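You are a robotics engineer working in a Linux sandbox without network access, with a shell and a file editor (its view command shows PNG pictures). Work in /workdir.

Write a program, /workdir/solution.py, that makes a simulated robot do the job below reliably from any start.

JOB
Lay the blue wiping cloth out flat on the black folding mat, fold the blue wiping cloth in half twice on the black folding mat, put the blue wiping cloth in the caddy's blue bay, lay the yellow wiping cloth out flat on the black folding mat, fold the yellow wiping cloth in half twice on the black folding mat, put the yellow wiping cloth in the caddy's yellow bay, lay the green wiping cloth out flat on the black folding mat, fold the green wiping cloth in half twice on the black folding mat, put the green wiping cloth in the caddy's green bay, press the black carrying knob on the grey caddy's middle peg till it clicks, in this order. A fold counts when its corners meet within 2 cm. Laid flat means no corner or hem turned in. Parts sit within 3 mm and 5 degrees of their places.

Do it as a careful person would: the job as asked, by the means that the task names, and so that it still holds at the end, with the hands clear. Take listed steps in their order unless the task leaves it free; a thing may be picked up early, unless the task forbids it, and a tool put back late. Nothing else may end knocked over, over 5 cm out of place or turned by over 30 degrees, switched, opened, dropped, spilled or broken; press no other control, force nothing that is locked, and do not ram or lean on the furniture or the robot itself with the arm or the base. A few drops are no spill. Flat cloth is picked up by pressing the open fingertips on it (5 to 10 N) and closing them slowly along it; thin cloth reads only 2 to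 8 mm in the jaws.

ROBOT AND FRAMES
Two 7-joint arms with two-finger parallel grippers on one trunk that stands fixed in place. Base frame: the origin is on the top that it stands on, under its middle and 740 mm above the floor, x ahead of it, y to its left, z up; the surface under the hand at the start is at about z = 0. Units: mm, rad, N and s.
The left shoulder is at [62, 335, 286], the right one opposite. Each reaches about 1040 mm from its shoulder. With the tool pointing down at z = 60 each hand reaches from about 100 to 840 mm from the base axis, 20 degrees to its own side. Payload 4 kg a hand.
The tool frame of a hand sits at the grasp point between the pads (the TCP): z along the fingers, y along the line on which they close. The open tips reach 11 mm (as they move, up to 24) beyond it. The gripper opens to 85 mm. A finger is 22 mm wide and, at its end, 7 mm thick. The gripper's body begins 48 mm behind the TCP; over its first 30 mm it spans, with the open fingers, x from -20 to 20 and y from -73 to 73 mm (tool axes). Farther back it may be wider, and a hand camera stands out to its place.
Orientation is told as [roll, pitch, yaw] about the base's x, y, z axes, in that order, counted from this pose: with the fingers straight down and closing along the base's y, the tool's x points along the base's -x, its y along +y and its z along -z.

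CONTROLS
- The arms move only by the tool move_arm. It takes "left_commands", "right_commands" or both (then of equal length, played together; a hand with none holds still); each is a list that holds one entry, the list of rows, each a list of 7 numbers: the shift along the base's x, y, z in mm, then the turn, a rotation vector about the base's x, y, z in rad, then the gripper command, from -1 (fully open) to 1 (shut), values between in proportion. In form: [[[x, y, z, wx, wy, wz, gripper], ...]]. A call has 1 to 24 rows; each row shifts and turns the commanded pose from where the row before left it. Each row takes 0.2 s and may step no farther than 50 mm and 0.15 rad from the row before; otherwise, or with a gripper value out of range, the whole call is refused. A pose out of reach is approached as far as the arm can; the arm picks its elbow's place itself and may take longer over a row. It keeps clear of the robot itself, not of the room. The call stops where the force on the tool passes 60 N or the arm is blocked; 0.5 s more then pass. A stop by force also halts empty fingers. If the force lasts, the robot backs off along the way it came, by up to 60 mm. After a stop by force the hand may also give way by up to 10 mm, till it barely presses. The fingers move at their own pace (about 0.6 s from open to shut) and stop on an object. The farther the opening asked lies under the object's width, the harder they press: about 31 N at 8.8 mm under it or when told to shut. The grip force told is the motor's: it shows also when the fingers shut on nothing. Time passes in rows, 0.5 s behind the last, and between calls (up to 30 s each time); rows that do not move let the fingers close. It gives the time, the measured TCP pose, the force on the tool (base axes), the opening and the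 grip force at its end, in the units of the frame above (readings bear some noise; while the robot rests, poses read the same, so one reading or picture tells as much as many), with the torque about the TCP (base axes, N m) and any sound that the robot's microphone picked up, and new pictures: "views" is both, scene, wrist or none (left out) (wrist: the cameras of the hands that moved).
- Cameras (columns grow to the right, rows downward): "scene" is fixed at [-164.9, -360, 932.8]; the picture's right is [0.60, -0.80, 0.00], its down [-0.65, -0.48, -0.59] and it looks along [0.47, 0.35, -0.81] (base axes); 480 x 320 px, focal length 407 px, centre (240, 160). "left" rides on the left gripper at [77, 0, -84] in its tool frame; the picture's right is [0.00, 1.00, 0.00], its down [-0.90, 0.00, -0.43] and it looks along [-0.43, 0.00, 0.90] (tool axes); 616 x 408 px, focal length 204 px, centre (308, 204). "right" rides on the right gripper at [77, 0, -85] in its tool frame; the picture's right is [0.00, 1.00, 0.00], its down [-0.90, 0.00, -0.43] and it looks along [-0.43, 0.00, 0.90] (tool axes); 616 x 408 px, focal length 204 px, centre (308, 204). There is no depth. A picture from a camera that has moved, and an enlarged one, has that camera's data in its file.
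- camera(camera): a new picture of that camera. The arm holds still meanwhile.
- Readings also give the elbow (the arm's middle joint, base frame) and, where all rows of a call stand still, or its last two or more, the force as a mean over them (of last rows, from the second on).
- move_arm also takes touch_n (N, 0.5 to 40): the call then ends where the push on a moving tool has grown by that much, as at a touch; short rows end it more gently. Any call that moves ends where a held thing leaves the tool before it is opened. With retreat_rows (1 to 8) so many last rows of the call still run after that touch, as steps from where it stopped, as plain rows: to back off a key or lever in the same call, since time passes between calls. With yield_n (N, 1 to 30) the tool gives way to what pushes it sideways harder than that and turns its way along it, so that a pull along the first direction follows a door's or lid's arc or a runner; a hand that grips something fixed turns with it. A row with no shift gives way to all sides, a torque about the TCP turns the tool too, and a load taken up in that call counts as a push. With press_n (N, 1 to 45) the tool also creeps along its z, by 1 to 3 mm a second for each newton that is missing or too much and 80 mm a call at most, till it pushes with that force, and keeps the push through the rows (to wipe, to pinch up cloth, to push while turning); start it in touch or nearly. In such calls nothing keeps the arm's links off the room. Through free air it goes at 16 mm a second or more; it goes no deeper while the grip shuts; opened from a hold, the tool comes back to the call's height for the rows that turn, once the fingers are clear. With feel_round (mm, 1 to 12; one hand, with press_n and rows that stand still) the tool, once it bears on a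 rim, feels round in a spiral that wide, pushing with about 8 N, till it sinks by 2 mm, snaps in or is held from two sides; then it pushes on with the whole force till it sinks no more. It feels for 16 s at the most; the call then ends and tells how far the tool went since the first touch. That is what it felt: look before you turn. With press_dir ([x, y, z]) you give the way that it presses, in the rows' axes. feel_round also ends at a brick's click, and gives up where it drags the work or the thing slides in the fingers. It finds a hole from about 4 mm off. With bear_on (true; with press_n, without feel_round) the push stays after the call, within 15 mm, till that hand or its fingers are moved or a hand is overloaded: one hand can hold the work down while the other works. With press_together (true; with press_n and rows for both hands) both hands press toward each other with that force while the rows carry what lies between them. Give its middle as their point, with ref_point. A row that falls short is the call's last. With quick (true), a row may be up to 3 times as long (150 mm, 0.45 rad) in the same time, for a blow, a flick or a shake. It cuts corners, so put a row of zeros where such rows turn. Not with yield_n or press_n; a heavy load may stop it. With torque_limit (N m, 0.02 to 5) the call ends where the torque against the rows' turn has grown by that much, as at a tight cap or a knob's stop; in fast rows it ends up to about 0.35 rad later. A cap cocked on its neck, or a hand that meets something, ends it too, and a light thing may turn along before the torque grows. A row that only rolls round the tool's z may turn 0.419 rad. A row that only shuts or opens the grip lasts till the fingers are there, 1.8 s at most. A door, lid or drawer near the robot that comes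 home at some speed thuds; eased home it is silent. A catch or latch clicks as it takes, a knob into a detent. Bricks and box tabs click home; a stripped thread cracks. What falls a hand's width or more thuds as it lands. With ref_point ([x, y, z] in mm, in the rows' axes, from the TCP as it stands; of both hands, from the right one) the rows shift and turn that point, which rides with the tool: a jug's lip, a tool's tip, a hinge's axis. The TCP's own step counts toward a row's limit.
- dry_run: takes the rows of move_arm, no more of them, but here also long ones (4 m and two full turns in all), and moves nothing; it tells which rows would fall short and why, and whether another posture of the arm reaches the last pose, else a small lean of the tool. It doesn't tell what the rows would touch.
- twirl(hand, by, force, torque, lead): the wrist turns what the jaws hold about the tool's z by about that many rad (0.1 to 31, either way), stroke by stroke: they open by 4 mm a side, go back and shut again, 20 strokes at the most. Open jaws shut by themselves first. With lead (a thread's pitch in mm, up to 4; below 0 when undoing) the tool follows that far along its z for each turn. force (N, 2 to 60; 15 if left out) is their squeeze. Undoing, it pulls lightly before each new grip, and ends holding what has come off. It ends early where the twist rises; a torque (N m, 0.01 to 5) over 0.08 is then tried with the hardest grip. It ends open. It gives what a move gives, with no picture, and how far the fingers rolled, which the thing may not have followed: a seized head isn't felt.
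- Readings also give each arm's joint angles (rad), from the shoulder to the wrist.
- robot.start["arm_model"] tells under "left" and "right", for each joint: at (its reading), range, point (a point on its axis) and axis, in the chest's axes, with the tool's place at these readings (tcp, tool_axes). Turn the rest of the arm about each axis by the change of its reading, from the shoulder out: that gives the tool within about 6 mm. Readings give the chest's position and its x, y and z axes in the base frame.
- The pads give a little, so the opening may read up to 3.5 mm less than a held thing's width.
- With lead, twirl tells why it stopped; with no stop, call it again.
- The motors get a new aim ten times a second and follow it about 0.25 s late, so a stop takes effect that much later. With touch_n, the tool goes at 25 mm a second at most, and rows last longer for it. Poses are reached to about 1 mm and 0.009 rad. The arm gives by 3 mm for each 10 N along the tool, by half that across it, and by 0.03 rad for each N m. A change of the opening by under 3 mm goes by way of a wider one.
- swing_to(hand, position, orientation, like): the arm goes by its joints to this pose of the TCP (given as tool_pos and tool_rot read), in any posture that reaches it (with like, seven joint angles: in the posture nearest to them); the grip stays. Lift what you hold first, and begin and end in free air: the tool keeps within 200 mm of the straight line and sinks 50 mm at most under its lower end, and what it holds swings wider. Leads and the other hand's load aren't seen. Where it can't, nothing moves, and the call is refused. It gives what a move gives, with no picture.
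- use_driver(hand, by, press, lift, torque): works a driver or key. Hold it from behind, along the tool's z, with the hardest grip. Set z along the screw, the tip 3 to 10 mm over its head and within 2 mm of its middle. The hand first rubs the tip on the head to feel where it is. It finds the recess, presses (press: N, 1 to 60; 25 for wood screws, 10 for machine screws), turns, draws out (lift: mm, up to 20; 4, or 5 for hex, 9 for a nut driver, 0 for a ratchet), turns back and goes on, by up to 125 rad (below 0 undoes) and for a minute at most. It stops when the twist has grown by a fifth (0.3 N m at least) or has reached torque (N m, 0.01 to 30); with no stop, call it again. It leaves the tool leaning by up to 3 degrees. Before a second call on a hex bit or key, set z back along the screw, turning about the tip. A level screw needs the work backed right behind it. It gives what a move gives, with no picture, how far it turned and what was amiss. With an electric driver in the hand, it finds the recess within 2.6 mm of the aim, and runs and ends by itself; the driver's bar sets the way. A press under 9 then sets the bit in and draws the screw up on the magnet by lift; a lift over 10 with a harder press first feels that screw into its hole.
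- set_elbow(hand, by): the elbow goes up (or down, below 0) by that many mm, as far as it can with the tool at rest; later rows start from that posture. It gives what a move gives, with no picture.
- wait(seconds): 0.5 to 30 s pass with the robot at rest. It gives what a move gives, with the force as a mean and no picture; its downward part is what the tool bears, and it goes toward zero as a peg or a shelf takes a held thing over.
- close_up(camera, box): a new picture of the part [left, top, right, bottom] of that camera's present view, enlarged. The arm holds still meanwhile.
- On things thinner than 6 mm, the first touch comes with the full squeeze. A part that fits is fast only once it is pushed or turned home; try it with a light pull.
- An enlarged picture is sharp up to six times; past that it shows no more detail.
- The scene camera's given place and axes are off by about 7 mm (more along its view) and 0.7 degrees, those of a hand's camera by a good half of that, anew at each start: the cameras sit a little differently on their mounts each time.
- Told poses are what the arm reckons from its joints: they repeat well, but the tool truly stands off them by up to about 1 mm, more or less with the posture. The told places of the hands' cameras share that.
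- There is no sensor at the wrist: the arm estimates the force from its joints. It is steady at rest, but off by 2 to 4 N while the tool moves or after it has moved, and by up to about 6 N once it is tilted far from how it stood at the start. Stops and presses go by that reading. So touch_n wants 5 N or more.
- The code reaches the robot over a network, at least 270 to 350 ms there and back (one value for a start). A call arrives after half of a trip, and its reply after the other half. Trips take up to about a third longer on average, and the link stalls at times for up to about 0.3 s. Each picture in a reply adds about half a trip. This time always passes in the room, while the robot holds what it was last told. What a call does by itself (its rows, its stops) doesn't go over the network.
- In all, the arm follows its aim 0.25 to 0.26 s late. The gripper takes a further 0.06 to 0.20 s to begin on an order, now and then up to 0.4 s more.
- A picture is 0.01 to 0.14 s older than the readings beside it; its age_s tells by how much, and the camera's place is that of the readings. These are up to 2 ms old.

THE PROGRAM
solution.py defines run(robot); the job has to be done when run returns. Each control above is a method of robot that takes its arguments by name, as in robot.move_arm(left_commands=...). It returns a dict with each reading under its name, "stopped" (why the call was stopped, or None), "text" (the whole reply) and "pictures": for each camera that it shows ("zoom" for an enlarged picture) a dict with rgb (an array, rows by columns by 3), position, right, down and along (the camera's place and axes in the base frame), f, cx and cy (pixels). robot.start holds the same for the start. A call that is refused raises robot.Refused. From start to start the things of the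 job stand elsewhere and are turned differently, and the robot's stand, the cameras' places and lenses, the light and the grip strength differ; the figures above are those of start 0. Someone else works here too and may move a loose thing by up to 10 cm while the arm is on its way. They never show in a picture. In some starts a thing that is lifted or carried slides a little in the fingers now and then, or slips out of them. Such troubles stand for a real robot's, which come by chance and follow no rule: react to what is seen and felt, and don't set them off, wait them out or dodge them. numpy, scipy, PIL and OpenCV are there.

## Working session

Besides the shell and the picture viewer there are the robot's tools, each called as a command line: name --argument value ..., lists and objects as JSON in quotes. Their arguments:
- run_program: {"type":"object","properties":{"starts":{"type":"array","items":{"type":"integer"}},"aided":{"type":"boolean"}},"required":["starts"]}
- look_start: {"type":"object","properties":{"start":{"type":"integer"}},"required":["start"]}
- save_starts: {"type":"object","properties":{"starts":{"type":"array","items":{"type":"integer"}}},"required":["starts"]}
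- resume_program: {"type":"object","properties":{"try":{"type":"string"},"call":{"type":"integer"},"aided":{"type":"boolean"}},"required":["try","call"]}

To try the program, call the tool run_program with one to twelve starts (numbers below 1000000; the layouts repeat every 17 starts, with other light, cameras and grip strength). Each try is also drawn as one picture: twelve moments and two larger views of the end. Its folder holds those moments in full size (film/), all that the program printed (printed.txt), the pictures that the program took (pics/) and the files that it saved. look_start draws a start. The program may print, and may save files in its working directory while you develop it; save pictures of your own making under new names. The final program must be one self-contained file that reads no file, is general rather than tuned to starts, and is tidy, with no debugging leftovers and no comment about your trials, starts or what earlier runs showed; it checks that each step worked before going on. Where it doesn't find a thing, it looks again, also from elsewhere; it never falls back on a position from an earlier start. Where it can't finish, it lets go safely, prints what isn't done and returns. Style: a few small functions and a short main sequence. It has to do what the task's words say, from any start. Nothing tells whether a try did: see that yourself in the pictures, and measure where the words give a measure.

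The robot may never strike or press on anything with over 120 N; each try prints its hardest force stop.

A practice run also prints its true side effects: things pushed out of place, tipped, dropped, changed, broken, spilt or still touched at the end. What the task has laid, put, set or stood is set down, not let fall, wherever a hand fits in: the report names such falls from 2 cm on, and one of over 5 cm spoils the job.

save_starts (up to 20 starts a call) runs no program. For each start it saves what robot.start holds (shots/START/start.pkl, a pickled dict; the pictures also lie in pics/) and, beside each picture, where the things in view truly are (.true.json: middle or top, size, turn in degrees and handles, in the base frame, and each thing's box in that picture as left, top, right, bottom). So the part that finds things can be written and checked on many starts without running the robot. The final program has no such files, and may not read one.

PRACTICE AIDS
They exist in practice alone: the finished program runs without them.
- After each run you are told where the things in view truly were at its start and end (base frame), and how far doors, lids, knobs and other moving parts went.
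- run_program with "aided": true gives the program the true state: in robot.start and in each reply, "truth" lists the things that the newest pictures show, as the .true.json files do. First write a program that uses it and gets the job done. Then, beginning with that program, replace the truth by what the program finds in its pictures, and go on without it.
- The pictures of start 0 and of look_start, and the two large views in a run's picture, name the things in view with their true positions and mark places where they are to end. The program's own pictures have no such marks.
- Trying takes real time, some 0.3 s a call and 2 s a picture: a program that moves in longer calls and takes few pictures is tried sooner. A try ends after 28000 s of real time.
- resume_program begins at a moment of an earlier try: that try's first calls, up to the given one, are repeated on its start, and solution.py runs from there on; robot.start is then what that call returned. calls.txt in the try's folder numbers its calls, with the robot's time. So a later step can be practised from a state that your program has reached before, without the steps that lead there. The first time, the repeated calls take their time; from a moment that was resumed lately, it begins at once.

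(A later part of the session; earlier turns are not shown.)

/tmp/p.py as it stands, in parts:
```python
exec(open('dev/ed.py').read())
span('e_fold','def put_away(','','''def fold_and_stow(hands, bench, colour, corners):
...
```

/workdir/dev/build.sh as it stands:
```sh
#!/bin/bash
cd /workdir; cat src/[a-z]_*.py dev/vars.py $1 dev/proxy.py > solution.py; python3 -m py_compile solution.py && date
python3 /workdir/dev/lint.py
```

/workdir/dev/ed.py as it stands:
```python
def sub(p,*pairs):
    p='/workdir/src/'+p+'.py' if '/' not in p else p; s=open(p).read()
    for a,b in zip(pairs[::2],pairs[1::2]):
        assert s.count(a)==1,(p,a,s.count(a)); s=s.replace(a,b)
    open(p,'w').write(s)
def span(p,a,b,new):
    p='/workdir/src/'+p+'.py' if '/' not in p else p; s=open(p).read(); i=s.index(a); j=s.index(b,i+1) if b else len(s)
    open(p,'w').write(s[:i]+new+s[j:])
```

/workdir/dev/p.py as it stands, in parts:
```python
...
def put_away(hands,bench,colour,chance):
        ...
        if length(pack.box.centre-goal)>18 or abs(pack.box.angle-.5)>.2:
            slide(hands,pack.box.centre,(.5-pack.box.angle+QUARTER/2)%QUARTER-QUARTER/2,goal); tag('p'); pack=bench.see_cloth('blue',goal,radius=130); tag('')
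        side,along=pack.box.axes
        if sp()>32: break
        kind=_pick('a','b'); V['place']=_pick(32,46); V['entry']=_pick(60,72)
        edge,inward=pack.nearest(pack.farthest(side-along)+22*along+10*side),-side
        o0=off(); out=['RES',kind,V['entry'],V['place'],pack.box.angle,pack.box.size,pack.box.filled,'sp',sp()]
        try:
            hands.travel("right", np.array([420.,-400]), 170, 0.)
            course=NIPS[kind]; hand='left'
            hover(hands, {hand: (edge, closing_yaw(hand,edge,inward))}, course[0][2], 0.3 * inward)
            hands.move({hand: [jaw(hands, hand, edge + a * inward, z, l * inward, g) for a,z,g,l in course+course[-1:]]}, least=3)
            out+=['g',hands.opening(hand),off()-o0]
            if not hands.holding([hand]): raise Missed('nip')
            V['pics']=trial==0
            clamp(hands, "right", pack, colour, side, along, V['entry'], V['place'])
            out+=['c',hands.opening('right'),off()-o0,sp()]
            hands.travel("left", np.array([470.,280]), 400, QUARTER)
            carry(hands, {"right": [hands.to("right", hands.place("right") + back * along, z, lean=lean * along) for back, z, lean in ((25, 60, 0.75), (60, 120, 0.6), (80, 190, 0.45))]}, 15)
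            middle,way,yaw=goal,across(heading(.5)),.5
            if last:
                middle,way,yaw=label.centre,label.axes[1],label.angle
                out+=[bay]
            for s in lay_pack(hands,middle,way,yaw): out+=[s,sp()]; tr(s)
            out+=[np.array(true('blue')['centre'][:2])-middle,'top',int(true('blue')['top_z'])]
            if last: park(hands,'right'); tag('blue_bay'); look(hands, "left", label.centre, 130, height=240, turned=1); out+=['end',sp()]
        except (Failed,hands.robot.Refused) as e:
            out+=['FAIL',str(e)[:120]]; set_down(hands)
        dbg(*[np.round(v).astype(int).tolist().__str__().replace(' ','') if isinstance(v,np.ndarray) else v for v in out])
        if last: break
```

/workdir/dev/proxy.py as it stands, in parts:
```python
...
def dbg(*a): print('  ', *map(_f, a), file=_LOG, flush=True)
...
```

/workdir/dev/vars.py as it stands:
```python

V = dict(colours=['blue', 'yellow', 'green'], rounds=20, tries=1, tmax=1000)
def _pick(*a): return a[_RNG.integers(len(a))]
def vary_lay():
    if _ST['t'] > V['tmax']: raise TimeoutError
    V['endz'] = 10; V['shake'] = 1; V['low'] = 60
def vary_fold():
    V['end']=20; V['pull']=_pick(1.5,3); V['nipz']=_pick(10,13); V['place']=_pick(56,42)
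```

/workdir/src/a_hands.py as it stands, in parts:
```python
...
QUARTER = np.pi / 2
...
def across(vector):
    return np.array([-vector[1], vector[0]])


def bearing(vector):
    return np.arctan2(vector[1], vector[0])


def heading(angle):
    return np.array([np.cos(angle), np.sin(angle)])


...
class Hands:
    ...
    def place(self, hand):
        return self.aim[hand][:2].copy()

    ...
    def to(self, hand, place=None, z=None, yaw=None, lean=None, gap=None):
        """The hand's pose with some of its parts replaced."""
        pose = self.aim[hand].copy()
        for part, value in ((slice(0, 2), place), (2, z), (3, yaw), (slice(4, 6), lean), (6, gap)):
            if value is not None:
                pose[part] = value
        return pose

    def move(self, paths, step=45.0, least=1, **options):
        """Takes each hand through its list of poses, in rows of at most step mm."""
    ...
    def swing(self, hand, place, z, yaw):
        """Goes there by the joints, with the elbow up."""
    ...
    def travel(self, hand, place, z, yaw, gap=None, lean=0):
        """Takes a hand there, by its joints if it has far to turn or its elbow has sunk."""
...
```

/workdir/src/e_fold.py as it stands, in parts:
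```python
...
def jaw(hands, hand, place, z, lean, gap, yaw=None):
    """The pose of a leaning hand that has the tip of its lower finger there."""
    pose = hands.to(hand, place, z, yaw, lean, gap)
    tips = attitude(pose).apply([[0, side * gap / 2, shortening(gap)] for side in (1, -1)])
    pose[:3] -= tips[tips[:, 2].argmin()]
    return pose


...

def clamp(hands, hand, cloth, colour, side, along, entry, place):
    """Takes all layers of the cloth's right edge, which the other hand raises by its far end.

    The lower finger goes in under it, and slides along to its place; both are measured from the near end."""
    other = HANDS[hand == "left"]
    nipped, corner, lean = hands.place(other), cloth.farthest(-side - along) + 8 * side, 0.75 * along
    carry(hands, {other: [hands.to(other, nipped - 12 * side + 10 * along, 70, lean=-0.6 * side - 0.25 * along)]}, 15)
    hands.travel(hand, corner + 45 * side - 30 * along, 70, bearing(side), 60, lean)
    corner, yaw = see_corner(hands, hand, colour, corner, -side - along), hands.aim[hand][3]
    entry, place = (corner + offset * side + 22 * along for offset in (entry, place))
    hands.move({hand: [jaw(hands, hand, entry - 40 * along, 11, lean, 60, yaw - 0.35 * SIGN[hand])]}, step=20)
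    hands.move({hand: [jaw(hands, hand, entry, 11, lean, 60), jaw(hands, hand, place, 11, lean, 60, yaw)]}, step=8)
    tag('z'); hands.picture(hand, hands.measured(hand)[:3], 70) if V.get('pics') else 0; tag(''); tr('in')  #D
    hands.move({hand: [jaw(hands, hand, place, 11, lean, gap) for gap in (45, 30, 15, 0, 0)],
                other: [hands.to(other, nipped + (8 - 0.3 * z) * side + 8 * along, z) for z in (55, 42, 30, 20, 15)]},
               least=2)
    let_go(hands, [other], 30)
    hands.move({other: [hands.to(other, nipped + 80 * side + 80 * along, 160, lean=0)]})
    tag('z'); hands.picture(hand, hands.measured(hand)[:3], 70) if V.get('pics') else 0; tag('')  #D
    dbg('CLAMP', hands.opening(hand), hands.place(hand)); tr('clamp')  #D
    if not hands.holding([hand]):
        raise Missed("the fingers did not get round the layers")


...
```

```bash
cd /workdir && cat > /tmp/a.py <<'EOF'
import pickle,numpy as np,glob
s=pickle.load(open(glob.glob('shots/*/start.pkl')[0],'rb')); m=s['arm_model']['right']; print(m.keys() if isinstance(m,dict) else m)
print([j['range'] for j in m['joints']] if 'joints' in m else m)
for n,t,r in pickle.load(open('runs/092_start38/log.pkl','rb')):
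    if abs(r['right_tool_rot'][0])>.3 and not r['pictures']: print(n,r['right_tool_pos'],r['right_tool_rot'],r['right_joint angles'],r['right_elbow'])
for n,t,r in pickle.load(open('runs/093_start14/log.pkl','rb'))[28:40:2]: print(n,r['right_tool_pos'],r['right_tool_rot'],r['right_joint angles'],r['right_elbow'])
EOF
python3 /tmp/a.py | cut -c1-600; ls dev
```

```text
dict_keys(['at', 'range', 'point', 'axis', 'slides', 'tcp', 'tool_axes'])
{'at': [-0.88767, 0.69586, -1.60972, 1.6626, 0.69621, 1.52437, 2.36894], 'range': [[-3.05433, 3.05433], [-2.19911, 2.19911], [-3.05433, 3.05433], [0.03491, 2.53073], [-3.05433, 3.05433], [-2.04204, 2.04204], [-3.05433, 3.05433]], 'point': [[60.0, -330.0, -128.3], [55.8, -333.4, 0.0], [136.0, -442.0, 161.5], [217.9, -543.0, 327.0], [363.8, -394.1, 321.6], [439.5, -320.2, 316.8], [439.5, -320.0, 149.4]], 'axis': [[0.0, 0.0, 1.0], [0.7756, 0.6312, 0.0], [-0.4047, 0.4972, -0.7675], [-0.5143, 0.5702, 0.6406], [-0.7158, -0.6968, 0.0455], [-0.6975, 0.7166, -0.0001], [-0.0008, -0.0006, 1.0]], 'slides'
base.py
build.sh
crop.py
data.py
e1.py
e10.py
e11.py
e12.py
e13.py
e14.py
e15.py
e16.py
e17.py
e18.py
e19.py
e2.py
e20.py
e21.py
e22.py
e23.py
e24.py
e25.py
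e3.py
e35.py
e36.py
e37.py
e38.py
e39.py
e4.py
e40.py
e41.py
e42.py
e43.py
e46.py
e47.py
e48.py
e5.py
e51.py
e52.py
e53.py
e54.py
e55.py
e57.py
e58.py
e59.py
e6.py
e60.py
e61.py
e62.py
e63.py
e64.py
e65.py
e68.py
e69.py
e7.py
e70.py
e74.py
e75.py
e76.py
e77.py
e78.py
e8.py
e80.py
e81.py
e82.py
e83.py
e86.py
e87.py
e9.py
ed.py
full.py
k.py
l2.sh
last.sh
lay.py
lib.py
lint.py
m.py
montage.py
n.py
one.py
p.py
proxy.py
r.py
res.py
s.sh
show.sh
skip.py
sum.py
t1.py
t10.py
t11.py
t12.py
t13.py
t14.py
t15.py
t16.py
t17.py
t18.py
t19.py
t2.py
t3.py
t4.py
t5.py
t6.py
t7.py
t8.py
t9.py
txt.py
vars.py
vis.py
x.sh
y.sh
z.shTraceback (most recent call last):
  File "/tmp/a.py", line 5, in <module>
    if abs(r['right_tool_rot'][0])>.3 and not r['pictures']: print(n,r['right_tool_pos'],r['right_tool_rot'],r['right_joint angles'],r['right_elbow'])
           ~^^^^^^^^^^^^^^^^^^
KeyError: 'right_tool_rot'
```

```bash
cd /workdir && cat > /tmp/a.py <<'EOF'
import pickle,numpy as np,glob
for n,t,r in pickle.load(open('runs/092_start38/log.pkl','rb')):
    if 'right_tool_rot' in r and abs(r['right_tool_rot'][0])>.3: print(n,r['right_tool_pos'],r['right_tool_rot'],r['right_joint angles'],r['right_elbow'])
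for n,t,r in pickle.load(open('runs/093_start14/log.pkl','rb'))[29:50:4]: print(n,r['right_tool_pos'],r['right_tool_rot'],r['right_joint angles'],r['right_elbow'])
EOF
python3 /tmp/a.py | cut -c1-200
```

```text
90 [328.4, -255.2, 87.3] [0.757, 0.0, -0.016] [-1.21, 1.042, -1.112, 2.325, 0.365, 0.468, 3.065] [178.9, -670.0, 503.0]
92 [332.3, -228.8, 43.6] [0.712, -0.23, 0.244] [-1.098, 1.199, -1.084, 2.356, 0.862, 0.361, 2.934] [230.1, -680.9, 443.9]
93 [312.6, -187.0, 45.2] [0.751, -0.003, -0.015] [-0.918, 1.101, -0.942, 2.461, 0.979, 0.098, 2.405] [279.9, -631.1, 481.0]
94 [312.0, -211.7, 29.1] [0.754, 0.002, -0.021] [-1.019, 1.182, -0.951, 2.433, 1.011, 0.185, 2.468] [256.0, -664.1, 449.9]
95 [311.9, -211.7, 29.1] [0.754, 0.002, -0.021] [-1.019, 1.182, -0.951, 2.433, 1.011, 0.185, 2.468] [255.8, -664.0, 451.0]
96 [311.9, -211.7, 29.2] [0.754, 0.002, -0.021] [-1.019, 1.182, -0.951, 2.433, 1.011, 0.185, 2.468] [255.8, -664.0, 451.0]
97 [311.8, -212.0, 29.3] [0.754, 0.002, -0.021] [-1.021, 1.182, -0.953, 2.433, 1.011, 0.187, 2.468] [256.0, -663.9, 450.0]
100 [319.2, 23.0, 36.0] [-0.496, 0.0, -0.016] [0.787, 1.044, -0.578, 1.389, 0.653, 1.396, 1.581] [320.0, -78.1, 500.1]
101 [319.3, 62.6, 120.1] [-0.504, 0.005, -0.017] [0.845, 0.988, -0.604, 1.173, 0.592, 1.641, 1.66] [297.0, -73.0, 520.0]
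113 [377.3, -74.7, 28.0] [-0.812, 0.0, -1.608] [0.232, 1.168, -0.4, 1.25, -0.037, 1.473, 1.018] [437.0, -246.9, 452.9]
114 [362.6, -88.6, 87.6] [-0.602, 0.235, -1.681] [0.021, 0.873, -0.511, 1.655, -0.112, 1.117, 1.152] [380.1, -330.0, 558.8]
115 [362.6, -88.6, 87.6] [-0.602, 0.237, -1.681] [0.021, 0.873, -0.511, 1.655, -0.112, 1.115, 1.152] [380.1, -330.0, 558.8]
116 [361.6, -88.8, 89.5] [-0.613, 0.234, -1.683] [0.021, 0.873, -0.513, 1.649, -0.113, 1.127, 1.15] [380.1, -330.0, 558.8]
117 [361.4, -89.1, 39.0] [-0.613, 0.234, -1.683] [0.033, 0.969, -0.489, 1.66, -0.087, 1.031, 1.175] [405.1, -324.9, 526.0]
118 [362.1, -88.4, 138.9] [-0.606, 0.236, -1.683] [0.002, 0.785, -0.543, 1.625, -0.133, 1.227, 1.119] [354.9, -335.8, 586.1]
119 [361.9, -88.4, 138.5] [-0.609, 0.236, -1.681] [0.002, 0.789, -0.543, 1.623, -0.134, 1.229, 1.121] [356.0, -336.0, 585.2]
30 [204.9, 201.3, 210.9] [0.445, 0.004, -0.007] [0.815, 0.478, -0.578, 1.763, 0.255, 0.546, 1.66] [195.8, -196.0, 661.0]
34 [205.3, 112.8, 36.3] [0.0, 0.0, 0.004] [1.087, 0.75, -0.248, 1.772, 0.279, 0.654, 1.651] [197.8, -78.8, 595.0]
38 [210.9, 339.1, 210.9] [0.45, -0.005, 0.002] [1.038, 0.74, -0.492, 1.274, 0.335, 0.759, 1.609] [207.9, -89.9, 599.0]
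42 [204.2, 282.7, 36.2] [-0.002, -0.003, 0.0] [1.197, 1.052, -0.33, 1.072, 0.332, 1.066, 1.611] [198.1, 7.1, 495.9]
46 [374.1, 194.1, 120.6] [0.499, 0.004, -0.002] [0.49, 0.787, -0.63, 1.646, 0.288, 0.422, 2.025] [324.0, -196.9, 585.9]
50 [374.3, 107.6, 134.2] [0.002, 0.004, 0.002] [0.737, 0.737, -0.367, 1.41, 0.278, 1.049, 1.988] [272.1, -146.1, 599.0]
```

```bash
cd /workdir && cat > dev/r.py <<'EOF'
V['colours']=['blue']
def press_knob_on(h,b): raise TimeoutError
class Bench:
    def __init__(s,hands):
        hands.swing("left", np.array([420.0, 220.0]), 280, QUARTER); hands.swing("right", np.array([400.0, -200.0]), 306, -QUARTER)
def put_away(hands,bench,colour,chance):
    c=np.array([315.,-70]); side=heading(.5); along=across(side); K=c+61*(side-along); O=c-61*(side+along); U=45
    def j(h): dbg('J',h,hands.reading[h+'_joint angles'])
    for name,ly,ry in (('A',.5+QUARTER,.5-np.pi),('B',.5-QUARTER,.5-np.pi),('C',.5+QUARTER,.5)):
      try:
        dbg('RES',name); n=K+22*along
        hands.travel('right',np.array([420.,-400]),200,ry); j('right')
        hands.travel('left',n,130,ly,56,-.3*side); j('left')
        hands.move({'left':[jaw(hands,'left',n-20*side,11+U,-side,0)]}); j('left'); n=hands.place('left')
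        hands.move({'left':[hands.to('left',n-12*side+10*along,70+U,lean=-.6*side-.25*along)]}); j('left')
        y=hands.aim['right'][3]; e=O+72*side+22*along; p=O+46*side+22*along
        hands.move({'right':[jaw(hands,'right',e-40*along,11+U,.75*along,60,y+.35)]},step=20); j('right')
        hands.move({'right':[jaw(hands,'right',e,11+U,.75*along,60)]},step=8); j('right')
        hands.move({'right':[jaw(hands,'right',p,11+U,.75*along,60,y)]},step=8); j('right')
        hands.move({'right':[jaw(hands,'right',p,11+U,.75*along,g) for g in (45,30,15,0,0)],'left':[hands.to('left',n+(8-.3*z)*side+8*along,z+U) for z in (55,42,30,20,15)]},least=2)
        hands.move({'left':[hands.to('left',n+80*side+80*along,200,lean=0)]}); hands.travel("left", np.array([470.,280]), 400, QUARTER); j('left')
        hands.move({'right':[hands.to('right',p+80*along,190,lean=.45*along)]}); j('right')
        if name=='A':
          for ahead, z, lean in ((50,190,.45),(42,100,.5),(-50,50,0),(-56,110,0)):
            hands.move({'right':[hands.to('right',np.array([200,330+ahead]),z,-np.pi,lean*Y)]},step=20); j('right')
        hands.move({'right':[hands.to('right',np.array([400.,-200]),200,lean=0)]})
      except (Failed,hands.robot.Refused) as e: dbg('FAILED',e); return
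EOF
dev/build.sh dev/r.py
```

```text
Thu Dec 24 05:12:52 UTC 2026
```

run_program --starts '[14]' --aided true

```text
start 14: the program ran to its end; ended at 141 s after 43 calls; force stops 0; side effects: none; picture: runs/094_start14/film.png
truly, at the start (base frame, mm): blue wiping cloth middle [319.0, -78.0, 17.0], its own corners [[386.0, 1.0, 3.0], [354.0, -95.0, 3.0], [305.0, -214.0, 31.0], [276.0, -33.0, 3.0]], 40% lying open; black folding mat top [310.0, -95.0, 2.0], turned -90.0 degrees; yellow wiping cloth middle [195.0, -398.0, 15.0], its own corners [[142.0, -400.0, 20.0], [166.0, -466.0, 1.0], [321.0, -356.0, 1.0], [161.0, -288.0, 2.0]], 39% lying open; green wiping cloth middle [449.0, -397.0, 16.0], its own corners [[330.0, -329.0, 1.0], [484.0, -328.0, 1.0], [545.0, -393.0, 1.0], [457.0, -519.0, 7.0]], 41% lying open; caddy's green bay top [393.0, 165.0, 4.0], turned -90.0 degrees; black carrying knob middle [490.0, 304.0, 26.0], turned -108.0 degrees; hairnet box middle [620.0, -460.0, 35.0], turned -87.0 degrees; glove box middle [620.0, 140.0, 30.0], turned -93.0 degrees; hand paste tin middle [620.0, -260.0, 30.0], turned -90.0 degrees; grey caddy middle [310.0, 248.0, 27.0], turned -90.0 degrees; swab box middle [620.0, -70.0, 23.0], turned -91.0 degrees
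truly, at the end (base frame, mm): blue wiping cloth middle [319.0, -78.0, 17.0], its own corners [[386.0, 1.0, 3.0], [354.0, -95.0, 3.0], [305.0, -214.0, 31.0], [276.0, -33.0, 3.0]], 40% lying open; black folding mat top [310.0, -95.0, 2.0], turned -90.0 degrees; caddy's blue bay top [228.0, 165.0, 4.0], turned -90.0 degrees; yellow wiping cloth middle [195.0, -398.0, 15.0], its own corners [[142.0, -400.0, 20.0], [166.0, -466.0, 1.0], [321.0, -356.0, 1.0], [161.0, -288.0, 2.0]], 39% lying open; green wiping cloth middle [449.0, -397.0, 16.0], its own corners [[330.0, -329.0, 1.0], [484.0, -328.0, 1.0], [545.0, -393.0, 1.0], [457.0, -519.0, 7.0]], 41% lying open; caddy's green bay top [393.0, 165.0, 4.0], turned -90.0 degrees; black carrying knob middle [490.0, 304.0, 26.0], turned -108.0 degrees; hand paste tin middle [620.0, -260.0, 30.0], turned -90.0 degrees; swab box middle [620.0, -70.0, 23.0], turned -91.0 degrees; hairnet box middle [620.0, -460.0, 35.0], turned -87.0 degrees; glove box middle [620.0, 140.0, 30.0], turned -93.0 degrees; grey caddy middle [310.0, 248.0, 27.0], turned -90.0 degrees
```

```bash
cd /workdir && grep -v "^#" runs/094*/log.txt | cut -c1-200
```

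```text
   RES A
   J right [-0.01,0.23,0.23,1.89,-0.06,1.03,0.77]
   J left [0.64,0.72,-0.13,1.37,-0.22,1.17,0.42]
   J left [0.31,1.21,-0.35,1.12,-0.5,1.45,0.76]
   J left [0.33,0.74,-0.34,1.66,-0.55,0.91,0.85]
   J right [-0.12,0.72,-0.21,2.05,-0.7,0.88,1.38]
   J right [-0.07,0.71,-0.26,2.1,-0.78,0.8,1.38]
   J right [-0.03,0.68,-0.18,2.15,-0.84,0.82,1.1]
   J left [0.15,0.24,0.04,1.21,-0.01,1.69,1.47]
   J right [0.61,0.22,0.12,2.06,-0.59,0.96,0.39]
   J right [1.46,0.75,0.28,1.18,-0.42,0.82,-1.08]
   J right [1.42,0.81,0.19,1.38,-0.52,0.52,-0.92]
   J right [1.5,0.97,0.36,1.09,-0.33,1.13,-1.15]
   J right [1.5,0.89,0.37,1.06,-0.3,1.23,-1.16]
   RES B
   J right [-0.19,0.23,0,1.88,0,1.03,0.69]
   J left [0.82,0.71,0.19,1.39,-0.43,1.21,-2.56]
   J left [0.44,1.18,-0.04,1.12,-0.73,1.55,-2.25]
   J left [0.54,0.7,-0.01,1.66,-0.77,1.03,-2.12]
   J right [-0.26,0.76,-0.4,2.04,-0.58,0.8,1.25]
   J right [-0.18,0.75,-0.44,2.1,-0.66,0.72,1.25]
   J right [-0.14,0.71,-0.35,2.14,-0.73,0.74,0.99]
   J left [0.08,0.24,-0.05,1.21,0.01,1.69,1.44]
   J right [0.44,0.23,-0.08,2.05,-0.55,0.93,0.33]
   RES C
   J right [-0.15,0.23,0.05,1.88,-0.01,1.03,-2.43]
   J left [0.65,0.72,-0.11,1.38,-0.22,1.16,0.43]
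   J left [0.32,1.21,-0.31,1.12,-0.53,1.46,0.78]
   J left [0.34,0.74,-0.32,1.66,-0.55,0.92,0.85]
   J right [-0.23,0.75,-0.37,2.04,-0.6,0.82,-1.87]
   J right [-0.16,0.74,-0.41,2.09,-0.67,0.74,-1.89]
   J right [-0.12,0.7,-0.32,2.15,-0.76,0.75,-2.12]
   J left [0.2,0.23,0.12,1.22,-0.03,1.69,1.48]
   J right [0.51,0.23,0.01,2.05,-0.57,0.94,-2.79]
```

```bash
cd /workdir && cat > /tmp/e.py <<'EOF'
exec(open('dev/ed.py').read())
sub('e_fold','def clamp(hands, hand, cloth, colour, side, along, entry, place):','def clamp(hands, hand, cloth, colour, side, along, entry, place, facing=1):',
'corner + 45 * side - 30 * along, 70, bearing(side), 60','corner + 45 * facing * side - 30 * along, 70, bearing(facing * side), 60')
s=open('dev/p.py').read()
for o,n in [("V['entry'], V['place'])","V['entry'], V['place'], -1)"),("170, 0.)","170, -2.6)"),("across(heading(.5)),.5","across(heading(.5)),.5-np.pi"),("label.axes[1],label.angle","label.axes[1],label.angle-np.pi")]:
    assert o in s,o; s=s.replace(o,n)
open('dev/p.py','w').write(s)
EOF
python3 /tmp/e.py; dev/build.sh dev/p.py; sed -n 3,60p dev/p.py | grep -n "middle" | cut -c1-220 | head -8
```

```text
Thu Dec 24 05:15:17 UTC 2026
9:    middle=centre+(61-V['place'])*across(way)
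10:    course = [hands.to("right", middle + ahead * way, z, yaw, lean * way) for ahead, z, lean in
14:    hands.move({"right": [hands.to("right", middle + ahead * way, z, lean=lean*way, gap=20) for ahead, z, lean in ((-39, 13, .45), (-50, 22, .2), (-56, 45, 0), (-56,110,0))]}, least=3); yield 'go'
15:    pat(hands, "right", [middle - 50 * way, centre - 50 * way + 48 * across(way)], 9); yield 'pat'
47:            middle,way,yaw=goal,across(heading(.5)),.5-np.pi
49:                middle,way,yaw=label.centre,label.axes[1],label.angle-np.pi
51:            for s in lay_pack(hands,middle,way,yaw): out+=[s,sp()]; tr(s)
52:            out+=[np.array(true('blue')['centre'][:2])-middle,'top',int(true('blue')['top_z'])]
```

run_program --starts '[6,8,14,23,28,31,38,42,44,43]' --aided true

```text
start 6: the program ran to its end; ended at 275 s after 99 calls; force stops 0; side effects: none; picture: runs/095_start6/film.png
truly, at the start (base frame, mm): blue wiping cloth middle [374.0, -57.0, 20.0], its own corners [[415.0, 31.0, 3.0], [406.0, -72.0, 3.0], [375.0, -175.0, 3.0], [318.0, -11.0, 22.0]], 32% lying open; black folding mat top [360.0, -95.0, 2.0], turned -90.0 degrees; caddy's blue bay top [278.0, 165.0, 4.0], turned -90.0 degrees; yellow wiping cloth middle [275.0, -389.0, 15.0], its own corners [[225.0, -398.0, 25.0], [237.0, -458.0, 1.0], [407.0, -368.0, 4.0], [226.0, -275.0, 5.0]], 43% lying open; caddy's yellow bay top [278.0, 330.0, 4.0], turned -90.0 degrees; green wiping cloth middle [492.0, -421.0, 14.0], its own corners [[391.0, -338.0, 1.0], [535.0, -395.0, 1.0], [592.0, -435.0, 1.0], [520.0, -530.0, 7.0]], 40% lying open; caddy's green bay top [443.0, 165.0, 4.0], turned -90.0 degrees; black carrying knob middle [474.0, 357.0, 29.0], turned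 -14.0 degrees; grey caddy middle [360.0, 248.0, 27.0], turned -90.0 degrees; glove box middle [670.0, 140.0, 30.0], turned -93.0 degrees; hand paste tin middle [670.0, -260.0, 30.0], turned -90.0 degrees; hairnet box middle [670.0, -460.0, 35.0], turned -87.0 degrees; swab box middle [670.0, -70.0, 23.0], turned -91.0 degrees
truly, at the end (base frame, mm): blue wiping cloth middle [351.0, -96.0, 5.0], its own corners [[350.0, -236.0, 3.0], [280.0, -208.0, 3.0], [275.0, 31.0, 3.0], [284.0, 3.0, 3.0]], 56% lying open; black folding mat top [360.0, -95.0, 2.0], turned -90.0 degrees; caddy's blue bay top [278.0, 165.0, 4.0], turned -90.0 degrees; yellow wiping cloth middle [275.0, -389.0, 15.0], its own corners [[225.0, -398.0, 25.0], [237.0, -458.0, 1.0], [407.0, -368.0, 4.0], [226.0, -275.0, 5.0]], 43% lying open; caddy's yellow bay top [278.0, 330.0, 4.0], turned -90.0 degrees; green wiping cloth middle [492.0, -421.0, 14.0], its own corners [[391.0, -338.0, 1.0], [535.0, -395.0, 1.0], [592.0, -435.0, 1.0], [520.0, -530.0, 7.0]], 40% lying open; caddy's green bay top [443.0, 165.0, 4.0], turned -90.0 degrees; black carrying knob middle [474.0, 357.0, 29.0], turned -14.0 degrees; grey caddy middle [360.0, 248.0, 27.0], turned -90.0 degrees; glove box middle [670.0, 140.0, 30.0], turned -93.0 degrees; swab box middle [670.0, -70.0, 23.0], turned -91.0 degrees
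Stopped: a fold of the blue cloth is uneven. Not done: folding and stowing the blue cloth, folding and stowing the yellow cloth, folding and stowing the green cloth, pressing the knob on.

start 8: the program ran to its end; ended at 484 s after 174 calls; force stops 0; side effects: none; picture: runs/095_start8/film.png
truly, at the start (base frame, mm): blue wiping cloth middle [361.0, -55.0, 16.0], its own corners [[411.0, 36.0, 3.0], [421.0, -78.0, 3.0], [356.0, -182.0, 3.0], [312.0, -21.0, 3.0]], 44% lying open; black folding mat top [360.0, -95.0, 2.0], turned -90.0 degrees; caddy's blue bay top [278.0, 165.0, 4.0], turned -90.0 degrees; yellow wiping cloth middle [262.0, -342.0, 20.0], its own corners [[208.0, -341.0, 13.0], [224.0, -433.0, 9.0], [354.0, -282.0, 1.0], [231.0, -246.0, 1.0]], 35% lying open; green wiping cloth middle [489.0, -428.0, 15.0], its own corners [[395.0, -331.0, 2.0], [531.0, -386.0, 1.0], [581.0, -450.0, 1.0], [477.0, -552.0, 5.0]], 41% lying open; caddy's green bay top [443.0, 165.0, 4.0], turned -90.0 degrees; black carrying knob middle [510.0, 385.0, 29.0], turned -56.0 degrees; glove box middle [670.0, 140.0, 30.0], turned -93.0 degrees; hand paste tin middle [670.0, -260.0, 30.0], turned -90.0 degrees; swab box middle [670.0, -70.0, 23.0], turned -91.0 degrees; hairnet box middle [670.0, -460.0, 35.0], turned -87.0 degrees; grey caddy middle [360.0, 248.0, 27.0], turned -90.0 degrees
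truly, at the end (base frame, mm): blue wiping cloth middle [286.0, -84.0, 8.0], its own corners [[268.0, -154.0, 12.0], [264.0, -155.0, 9.0], [256.0, -159.0, 7.0], [267.0, -155.0, 8.0]], 24% lying open; black folding mat top [360.0, -95.0, 2.0], turned -90.0 degrees; caddy's blue bay top [278.0, 165.0, 4.0], turned -90.0 degrees; yellow wiping cloth middle [263.0, -343.0, 19.0], its own corners [[209.0, -340.0, 12.0], [224.0, -434.0, 10.0], [367.0, -282.0, 1.0], [231.0, -246.0, 1.0]], 37% lying open; green wiping cloth middle [489.0, -428.0, 15.0], its own corners [[395.0, -331.0, 2.0], [531.0, -386.0, 1.0], [581.0, -450.0, 1.0], [477.0, -552.0, 5.0]], 41% lying open; caddy's green bay top [443.0, 165.0, 4.0], turned -90.0 degrees; black carrying knob middle [510.0, 385.0, 29.0], turned -56.0 degrees; swab box middle [670.0, -70.0, 23.0], turned -91.0 degrees; grey caddy middle [360.0, 248.0, 27.0], turned -90.0 degrees; hairnet box middle [670.0, -460.0, 35.0], turned -87.0 degrees; hand paste tin middle [670.0, -260.0, 30.0], turned -90.0 degrees; glove box middle [670.0, 140.0, 30.0], turned -93.0 degrees

start 14: the program ran to its end; ended at 498 s after 184 calls; force stops 0; side effects: none; picture: runs/095_start14/film.png
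truly, at the start (base frame, mm): blue wiping cloth middle [319.0, -78.0, 17.0], its own corners [[386.0, 1.0, 3.0], [354.0, -95.0, 3.0], [305.0, -214.0, 31.0], [276.0, -33.0, 3.0]], 40% lying open; black folding mat top [310.0, -95.0, 2.0], turned -90.0 degrees; yellow wiping cloth middle [195.0, -398.0, 15.0], its own corners [[142.0, -400.0, 20.0], [166.0, -466.0, 1.0], [321.0, -356.0, 1.0], [161.0, -288.0, 2.0]], 39% lying open; green wiping cloth middle [449.0, -397.0, 16.0], its own corners [[330.0, -329.0, 1.0], [484.0, -328.0, 1.0], [545.0, -393.0, 1.0], [457.0, -519.0, 7.0]], 41% lying open; caddy's green bay top [393.0, 165.0, 4.0], turned -90.0 degrees; black carrying knob middle [490.0, 304.0, 26.0], turned -108.0 degrees; hairnet box middle [620.0, -460.0, 35.0], turned -87.0 degrees; glove box middle [620.0, 140.0, 30.0], turned -93.0 degrees; hand paste tin middle [620.0, -260.0, 30.0], turned -90.0 degrees; grey caddy middle [310.0, 248.0, 27.0], turned -90.0 degrees; swab box middle [620.0, -70.0, 23.0], turned -91.0 degrees
truly, at the end (base frame, mm): blue wiping cloth middle [301.0, -80.0, 5.0], its own corners [[264.0, -149.0, 12.0], [263.0, -148.0, 10.0], [264.0, -157.0, 9.0], [268.0, -154.0, 6.0]], 27% lying open; black folding mat top [310.0, -95.0, 2.0], turned -90.0 degrees; caddy's blue bay top [228.0, 165.0, 4.0], turned -90.0 degrees; yellow wiping cloth middle [195.0, -398.0, 15.0], its own corners [[142.0, -400.0, 20.0], [166.0, -466.0, 1.0], [321.0, -356.0, 1.0], [161.0, -288.0, 2.0]], 39% lying open; green wiping cloth middle [449.0, -397.0, 16.0], its own corners [[330.0, -329.0, 1.0], [484.0, -328.0, 1.0], [545.0, -393.0, 1.0], [457.0, -519.0, 7.0]], 41% lying open; caddy's green bay top [393.0, 165.0, 4.0], turned -90.0 degrees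; black carrying knob middle [490.0, 304.0, 26.0], turned -108.0 degrees; swab box middle [620.0, -70.0, 23.0], turned -91.0 degrees; hand paste tin middle [620.0, -260.0, 30.0], turned -90.0 degrees; hairnet box middle [620.0, -460.0, 35.0], turned -87.0 degrees; glove box middle [620.0, 140.0, 30.0], turned -93.0 degrees; grey caddy middle [310.0, 248.0, 27.0], turned -90.0 degrees

start 23: the program ran to its end; ended at 462 s after 162 calls; force stops 0; side effects: none; picture: runs/095_start23/film.png
truly, at the start (base frame, mm): blue wiping cloth middle [374.0, -57.0, 20.0], its own corners [[415.0, 31.0, 3.0], [406.0, -72.0, 3.0], [375.0, -175.0, 3.0], [318.0, -11.0, 22.0]], 32% lying open; black folding mat top [360.0, -95.0, 2.0], turned -90.0 degrees; caddy's blue bay top [278.0, 165.0, 4.0], turned -90.0 degrees; yellow wiping cloth middle [275.0, -389.0, 15.0], its own corners [[225.0, -398.0, 25.0], [237.0, -458.0, 1.0], [407.0, -368.0, 4.0], [226.0, -275.0, 5.0]], 43% lying open; caddy's yellow bay top [278.0, 330.0, 4.0], turned -90.0 degrees; green wiping cloth middle [492.0, -421.0, 14.0], its own corners [[391.0, -338.0, 1.0], [535.0, -395.0, 1.0], [592.0, -435.0, 1.0], [520.0, -530.0, 7.0]], 40% lying open; caddy's green bay top [443.0, 165.0, 4.0], turned -90.0 degrees; black carrying knob middle [474.0, 357.0, 29.0], turned -14.0 degrees; grey caddy middle [360.0, 248.0, 27.0], turned -90.0 degrees; glove box middle [670.0, 140.0, 30.0], turned -93.0 degrees; swab box middle [670.0, -70.0, 23.0], turned -91.0 degrees; hand paste tin middle [670.0, -260.0, 30.0], turned -90.0 degrees; hairnet box middle [670.0, -460.0, 35.0], turned -87.0 degrees
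truly, at the end (base frame, mm): blue wiping cloth middle [309.0, -77.0, 8.0], its own corners [[248.0, -132.0, 4.0], [264.0, -149.0, 3.0], [279.0, -150.0, 3.0], [292.0, -139.0, 3.0]], 26% lying open; black folding mat top [360.0, -95.0, 2.0], turned -90.0 degrees; caddy's blue bay top [278.0, 165.0, 4.0], turned -90.0 degrees; yellow wiping cloth middle [275.0, -389.0, 15.0], its own corners [[225.0, -398.0, 25.0], [237.0, -458.0, 1.0], [407.0, -368.0, 4.0], [226.0, -275.0, 5.0]], 43% lying open; caddy's yellow bay top [278.0, 330.0, 4.0], turned -90.0 degrees; green wiping cloth middle [492.0, -421.0, 14.0], its own corners [[391.0, -338.0, 1.0], [535.0, -395.0, 1.0], [592.0, -435.0, 1.0], [520.0, -530.0, 7.0]], 40% lying open; caddy's green bay top [443.0, 165.0, 4.0], turned -90.0 degrees; black carrying knob middle [474.0, 357.0, 29.0], turned -14.0 degrees; grey caddy middle [360.0, 248.0, 27.0], turned -90.0 degrees; glove box middle [670.0, 140.0, 30.0], turned -93.0 degrees

start 28: the program ran to its end; ended at 532 s after 190 calls; force stops 0; side effects: none; picture: runs/095_start28/film.png
truly, at the start (base frame, mm): blue wiping cloth middle [344.0, -61.0, 17.0], its own corners [[392.0, 33.0, 3.0], [395.0, -99.0, 4.0], [367.0, -183.0, 7.0], [296.0, -14.0, 3.0]], 40% lying open; black folding mat top [360.0, -95.0, 2.0], turned -90.0 degrees; caddy's blue bay top [278.0, 165.0, 4.0], turned -90.0 degrees; yellow wiping cloth middle [272.0, -370.0, 14.0], its own corners [[187.0, -371.0, 1.0], [208.0, -444.0, 1.0], [371.0, -325.0, 1.0], [228.0, -249.0, 5.0]], 46% lying open; caddy's yellow bay top [278.0, 330.0, 4.0], turned -90.0 degrees; green wiping cloth middle [501.0, -436.0, 15.0], its own corners [[388.0, -363.0, 1.0], [531.0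, -388.0, 1.0], [592.0, -434.0, 1.0], [510.0, -556.0, 7.0]], 39% lying open; caddy's green bay top [443.0, 165.0, 4.0], turned -90.0 degrees; black carrying knob middle [423.0, 280.0, 29.0], turned -14.0 degrees; glove box middle [670.0, 140.0, 30.0], turned -93.0 degrees; grey caddy middle [360.0, 248.0, 27.0], turned -90.0 degrees; swab box middle [670.0, -70.0, 23.0], turned -91.0 degrees; hand paste tin middle [670.0, -260.0, 30.0], turned -90.0 degrees; hairnet box middle [670.0, -460.0, 35.0], turned -87.0 degrees
truly, at the end (base frame, mm): blue wiping cloth middle [431.0, 162.0, 9.0], its own corners [[369.0, 105.0, 6.0], [370.0, 113.0, 5.0], [378.0, 123.0, 5.0], [367.0, 106.0, 6.0]], 25% lying open; black folding mat top [360.0, -95.0, 2.0], turned -90.0 degrees; caddy's blue bay top [278.0, 165.0, 4.0], turned -90.0 degrees; yellow wiping cloth middle [272.0, -370.0, 14.0], its own corners [[187.0, -371.0, 1.0], [208.0, -444.0, 1.0], [371.0, -325.0, 1.0], [228.0, -249.0, 5.0]], 46% lying open; caddy's yellow bay top [278.0, 330.0, 4.0], turned -90.0 degrees; green wiping cloth middle [501.0, -436.0, 15.0], its own corners [[388.0, -363.0, 1.0], [531.0, -388.0, 1.0], [592.0, -434.0, 1.0], [510.0, -556.0, 7.0]], 39% lying open; caddy's green bay top [443.0, 165.0, 4.0], turned -90.0 degrees; black carrying knob middle [423.0, 280.0, 29.0], turned -14.0 degrees; grey caddy middle [360.0, 248.0, 27.0], turned -90.0 degrees; hairnet box middle [670.0, -460.0, 35.0], turned -87.0 degrees; glove box middle [670.0, 140.0, 30.0], turned -93.0 degrees; hand paste tin middle [670.0, -260.0, 30.0], turned -90.0 degrees; swab box middle [670.0, -70.0, 23.0], turned -91.0 degrees

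start 31: the program ran to its end; ended at 560 s after 189 calls; force stops 0; side effects: none; picture: runs/095_start31/film.png
truly, at the start (base frame, mm): blue wiping cloth middle [319.0, -78.0, 17.0], its own corners [[386.0, 1.0, 3.0], [354.0, -95.0, 3.0], [305.0, -214.0, 31.0], [276.0, -33.0, 3.0]], 40% lying open; black folding mat top [310.0, -95.0, 2.0], turned -90.0 degrees; caddy's blue bay top [228.0, 165.0, 4.0], turned -90.0 degrees; yellow wiping cloth middle [195.0, -398.0, 15.0], its own corners [[142.0, -400.0, 20.0], [166.0, -466.0, 1.0], [321.0, -356.0, 1.0], [161.0, -288.0, 2.0]], 39% lying open; caddy's yellow bay top [228.0, 330.0, 4.0], turned -90.0 degrees; green wiping cloth middle [449.0, -397.0, 16.0], its own corners [[330.0, -329.0, 1.0], [484.0, -328.0, 1.0], [545.0, -393.0, 1.0], [457.0, -519.0, 7.0]], 41% lying open; caddy's green bay top [393.0, 165.0, 4.0], turned -90.0 degrees; black carrying knob middle [490.0, 304.0, 26.0], turned -108.0 degrees; swab box middle [620.0, -70.0, 23.0], turned -91.0 degrees; glove box middle [620.0, 140.0, 30.0], turned -93.0 degrees; hairnet box middle [620.0, -460.0, 35.0], turned -87.0 degrees; hand paste tin middle [620.0, -260.0, 30.0], turned -90.0 degrees; grey caddy middle [310.0, 248.0, 27.0], turned -90.0 degrees
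truly, at the end (base frame, mm): blue wiping cloth middle [214.0, 331.0, 14.0], its own corners [[160.0, 275.0, 9.0], [161.0, 272.0, 6.0], [160.0, 271.0, 5.0], [179.0, 276.0, 9.0]], 22% lying open; black folding mat top [310.0, -95.0, 2.0], turned -90.0 degrees; caddy's blue bay top [228.0, 165.0, 4.0], turned -90.0 degrees; yellow wiping cloth middle [195.0, -398.0, 15.0], its own corners [[142.0, -400.0, 20.0], [166.0, -466.0, 1.0], [321.0, -356.0, 1.0], [161.0, -288.0, 2.0]], 39% lying open; caddy's yellow bay top [228.0, 330.0, 4.0], turned -90.0 degrees; green wiping cloth middle [449.0, -397.0, 16.0], its own corners [[330.0, -329.0, 1.0], [484.0, -328.0, 1.0], [545.0, -393.0, 1.0], [457.0, -519.0, 7.0]], 41% lying open; caddy's green bay top [393.0, 165.0, 4.0], turned -90.0 degrees; black carrying knob middle [490.0, 304.0, 26.0], turned -108.0 degrees; hairnet box middle [620.0, -460.0, 35.0], turned -87.0 degrees; grey caddy middle [310.0, 248.0, 27.0], turned -90.0 degrees; hand paste tin middle [620.0, -260.0, 30.0], turned -90.0 degrees; swab box middle [620.0, -70.0, 23.0], turned -91.0 degrees

start 38: the program ran to its end; ended at 459 s after 167 calls; force stops 0; side effects: none; picture: runs/095_start38/film.png
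truly, at the start (base frame, mm): blue wiping cloth middle [321.0, -76.0, 17.0], its own corners [[392.0, 8.0, 3.0], [364.0, -102.0, 3.0], [343.0, -204.0, 13.0], [273.0, -27.0, 3.0]], 40% lying open; black folding mat top [360.0, -95.0, 2.0], turned -90.0 degrees; caddy's blue bay top [278.0, 165.0, 4.0], turned -90.0 degrees; yellow wiping cloth middle [217.0, -337.0, 19.0], its own corners [[188.0, -364.0, 1.0], [214.0, -433.0, 18.0], [307.0, -278.0, 1.0], [160.0, -270.0, 3.0]], 32% lying open; caddy's yellow bay top [278.0, 330.0, 4.0], turned -90.0 degrees; green wiping cloth middle [513.0, -357.0, 15.0], its own corners [[385.0, -339.0, 1.0], [531.0, -296.0, 1.0], [593.0, -326.0, 1.0], [586.0, -456.0, 8.0]], 40% lying open; caddy's green bay top [443.0, 165.0, 4.0], turned -90.0 degrees; black carrying knob middle [472.0, 371.0, 29.0], turned -171.0 degrees; hand paste tin middle [670.0, -260.0, 30.0], turned -90.0 degrees; hairnet box middle [670.0, -460.0, 35.0], turned -87.0 degrees; grey caddy middle [360.0, 248.0, 27.0], turned -90.0 degrees; glove box middle [670.0, 140.0, 30.0], turned -93.0 degrees; swab box middle [670.0, -70.0, 23.0], turned -91.0 degrees
truly, at the end (base frame, mm): blue wiping cloth middle [303.0, -74.0, 5.0], its own corners [[267.0, -142.0, 17.0], [263.0, -143.0, 17.0], [263.0, -150.0, 3.0], [289.0, -133.0, 8.0]], 28% lying open; black folding mat top [360.0, -95.0, 2.0], turned -90.0 degrees; caddy's blue bay top [278.0, 165.0, 4.0], turned -90.0 degrees; yellow wiping cloth middle [217.0, -337.0, 19.0], its own corners [[188.0, -364.0, 1.0], [214.0, -433.0, 18.0], [307.0, -278.0, 1.0], [160.0, -270.0, 3.0]], 32% lying open; caddy's yellow bay top [278.0, 330.0, 4.0], turned -90.0 degrees; green wiping cloth middle [513.0,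 -357.0, 15.0], its own corners [[385.0, -339.0, 1.0], [531.0, -296.0, 1.0], [593.0, -326.0, 1.0], [586.0, -456.0, 8.0]], 40% lying open; caddy's green bay top [443.0, 165.0, 4.0], turned -90.0 degrees; black carrying knob middle [472.0, 371.0, 29.0], turned -171.0 degrees; hairnet box middle [670.0, -460.0, 35.0], turned -87.0 degrees; swab box middle [670.0, -70.0, 23.0], turned -91.0 degrees; hand paste tin middle [670.0, -260.0, 30.0], turned -90.0 degrees; grey caddy middle [360.0, 248.0, 27.0], turned -90.0 degrees; glove box middle [670.0, 140.0, 30.0], turned -93.0 degrees

start 42: the program ran to its end; ended at 514 s after 190 calls; force stops 0; side effects: none; picture: runs/095_start42/film.png
truly, at the start (base frame, mm): blue wiping cloth middle [361.0, -55.0, 16.0], its own corners [[411.0, 36.0, 3.0], [421.0, -78.0, 3.0], [356.0, -182.0, 3.0], [312.0, -21.0, 3.0]], 44% lying open; black folding mat top [360.0, -95.0, 2.0], turned -90.0 degrees; caddy's blue bay top [278.0, 165.0, 4.0], turned -90.0 degrees; yellow wiping cloth middle [262.0, -342.0, 20.0], its own corners [[208.0, -341.0, 13.0], [224.0, -433.0, 9.0], [354.0, -282.0, 1.0], [231.0, -246.0, 1.0]], 35% lying open; caddy's yellow bay top [278.0, 330.0, 4.0], turned -90.0 degrees; green wiping cloth middle [489.0, -428.0, 15.0], its own corners [[395.0, -331.0, 2.0], [531.0, -386.0, 1.0], [581.0, -450.0, 1.0], [477.0, -552.0, 5.0]], 41% lying open; caddy's green bay top [443.0, 165.0, 4.0], turned -90.0 degrees; black carrying knob middle [510.0, 385.0, 29.0], turned -56.0 degrees; grey caddy middle [360.0, 248.0, 27.0], turned -90.0 degrees; hand paste tin middle [670.0, -260.0, 30.0], turned -90.0 degrees; hairnet box middle [670.0, -460.0, 35.0], turned -87.0 degrees; glove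 box middle [670.0, 140.0, 30.0], turned -93.0 degrees; swab box middle [670.0, -70.0, 23.0], turned -91.0 degrees
truly, at the end (base frame, mm): blue wiping cloth middle [264.0, 325.0, 9.0], its own corners [[209.0, 267.0, 8.0], [209.0, 272.0, 18.0], [204.0, 274.0, 11.0], [207.0, 273.0, 10.0]], 26% lying open; black folding mat top [360.0, -95.0, 2.0], turned -90.0 degrees; caddy's blue bay top [278.0, 165.0, 4.0], turned -90.0 degrees; yellow wiping cloth middle [262.0, -342.0, 19.0], its own corners [[208.0, -340.0, 12.0], [225.0, -434.0, 10.0], [362.0, -287.0, 1.0], [231.0, -246.0, 1.0]], 35% lying open; caddy's yellow bay top [278.0, 330.0, 4.0], turned -90.0 degrees; green wiping cloth middle [489.0, -428.0, 15.0], its own corners [[395.0, -331.0, 2.0], [531.0, -386.0, 1.0], [581.0, -450.0, 1.0], [477.0, -552.0, 5.0]], 41% lying open; caddy's green bay top [443.0, 165.0, 4.0], turned -90.0 degrees; black carrying knob middle [510.0, 385.0, 29.0], turned -56.0 degrees; grey caddy middle [360.0, 248.0, 27.0], turned -90.0 degrees; hairnet box middle [670.0, -460.0, 35.0], turned -87.0 degrees; hand paste tin middle [670.0, -260.0, 30.0], turned -90.0 degrees

start 44: the program ran to its end; ended at 324 s after 115 calls; force stops 0; side effects: none; picture: runs/095_start44/film.png
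truly, at the start (base frame, mm): blue wiping cloth middle [326.0, -63.0, 16.0], its own corners [[389.0, 8.0, 3.0], [378.0, -103.0, 3.0], [307.0, -188.0, 3.0], [291.0, -23.0, 5.0]], 41% lying open; black folding mat top [360.0, -95.0, 2.0], turned -90.0 degrees; caddy's blue bay top [278.0, 165.0, 4.0], turned -90.0 degrees; yellow wiping cloth middle [253.0, -357.0, 15.0], its own corners [[184.0, -376.0, 25.0], [223.0, -452.0, 1.0], [373.0, -290.0, 2.0], [204.0, -260.0, 1.0]], 42% lying open; caddy's yellow bay top [278.0, 330.0, 4.0], turned -90.0 degrees; green wiping cloth middle [505.0, -365.0, 17.0], its own corners [[393.0, -302.0, 1.0], [545.0, -318.0, 1.0], [592.0, -353.0, 1.0], [546.0, -483.0, 1.0]], 39% lying open; caddy's green bay top [443.0, 165.0, 4.0], turned -90.0 degrees; black carrying knob middle [480.0, 354.0, 29.0], turned 91.0 degrees; hairnet box middle [670.0, -460.0, 35.0], turned -87.0 degrees; grey caddy middle [360.0, 248.0, 27.0], turned -90.0 degrees; hand paste tin middle [670.0, -260.0, 30.0], turned -90.0 degrees; glove box middle [670.0, 140.0, 30.0], turned -93.0 degrees; swab box middle [670.0, -70.0, 23.0], turned -91.0 degrees
truly, at the end (base frame, mm): blue wiping cloth middle [343.0, -85.0, 7.0], its own corners [[280.0, 37.0, 3.0], [338.0, 7.0, 3.0], [288.0, -200.0, 6.0], [284.0, -203.0, 6.0]], 48% lying open; black folding mat top [360.0, -95.0, 2.0], turned -90.0 degrees; caddy's blue bay top [278.0, 165.0, 4.0], turned -90.0 degrees; yellow wiping cloth middle [253.0, -357.0, 15.0], its own corners [[184.0, -376.0, 25.0], [223.0, -452.0, 1.0], [373.0, -290.0, 2.0], [204.0, -260.0, 1.0]], 42% lying open; caddy's yellow bay top [278.0, 330.0, 4.0], turned -90.0 degrees; green wiping cloth middle [505.0, -365.0, 17.0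], its own corners [[393.0, -302.0, 1.0], [545.0, -318.0, 1.0], [592.0, -353.0, 1.0], [546.0, -483.0, 1.0]], 39% lying open; caddy's green bay top [443.0, 165.0, 4.0], turned -90.0 degrees; black carrying knob middle [480.0, 354.0, 29.0], turned 91.0 degrees; grey caddy middle [360.0, 248.0, 27.0], turned -90.0 degrees; glove box middle [670.0, 140.0, 30.0], turned -93.0 degrees; swab box middle [670.0, -70.0, 23.0], turned -91.0 degrees
Stopped: a fold of the blue cloth is uneven. Not done: folding and stowing the blue cloth, folding and stowing the yellow cloth, folding and stowing the green cloth, pressing the knob on.

start 43: the program ran to its end; ended at 411 s after 158 calls; force stops 0; side effects: none; picture: runs/095_start43/film.png
truly, at the start (base frame, mm): blue wiping cloth middle [348.0, -61.0, 18.0], its own corners [[416.0, 16.0, 3.0], [400.0, -90.0, 3.0], [339.0, -179.0, 9.0], [314.0, -16.0, 3.0]], 39% lying open; black folding mat top [360.0, -95.0, 2.0], turned -90.0 degrees; caddy's blue bay top [278.0, 165.0, 4.0], turned -90.0 degrees; yellow wiping cloth middle [266.0, -385.0, 14.0], its own corners [[183.0, -419.0, 16.0], [220.0, -466.0, 1.0], [388.0, -343.0, 1.0], [211.0, -273.0, 1.0]], 42% lying open; caddy's yellow bay top [278.0, 330.0, 4.0], turned -90.0 degrees; green wiping cloth middle [461.0, -359.0, 18.0], its own corners [[383.0, -287.0, 31.0], [505.0, -300.0, 1.0], [546.0, -341.0, 1.0], [501.0, -475.0, 5.0]], 34% lying open; caddy's green bay top [443.0, 165.0, 4.0], turned -90.0 degrees; black carrying knob middle [424.0, 351.0, 29.0], turned 86.0 degrees; grey caddy middle [360.0, 248.0, 27.0], turned -90.0 degrees; glove box middle [670.0, 140.0, 30.0], turned -93.0 degrees; hand paste tin middle [670.0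, -260.0, 30.0], turned -90.0 degrees; swab box middle [670.0, -70.0, 23.0], turned -91.0 degrees; hairnet box middle [670.0, -460.0, 35.0], turned -87.0 degrees
truly, at the end (base frame, mm): blue wiping cloth middle [375.0, -93.0, 4.0], its own corners [[492.0, 32.0, 3.0], [494.0, -210.0, 9.0], [263.0, -217.0, 10.0], [246.0, 26.0, 3.0]], 97% lying open; black folding mat top [360.0, -95.0, 2.0], turned -90.0 degrees; caddy's blue bay top [278.0, 165.0, 4.0], turned -90.0 degrees; yellow wiping cloth middle [266.0, -385.0, 14.0], its own corners [[183.0, -419.0, 16.0], [220.0, -466.0, 1.0], [388.0, -343.0, 1.0], [211.0, -273.0, 1.0]], 42% lying open; caddy's yellow bay top [278.0, 330.0, 4.0], turned -90.0 degrees; green wiping cloth middle [461.0, -359.0, 18.0], its own corners [[383.0, -287.0, 31.0], [505.0, -300.0, 1.0], [546.0, -341.0, 1.0], [501.0, -475.0, 5.0]], 34% lying open; caddy's green bay top [443.0, 165.0, 4.0], turned -90.0 degrees; black carrying knob middle [424.0, 351.0, 29.0], turned 86.0 degrees; grey caddy middle [360.0, 248.0, 27.0], turned -90.0 degrees; glove box middle [670.0, 140.0, 30.0], turned -93.0 degrees; swab box middle [670.0, -70.0, 23.0], turned -91.0 degrees
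```

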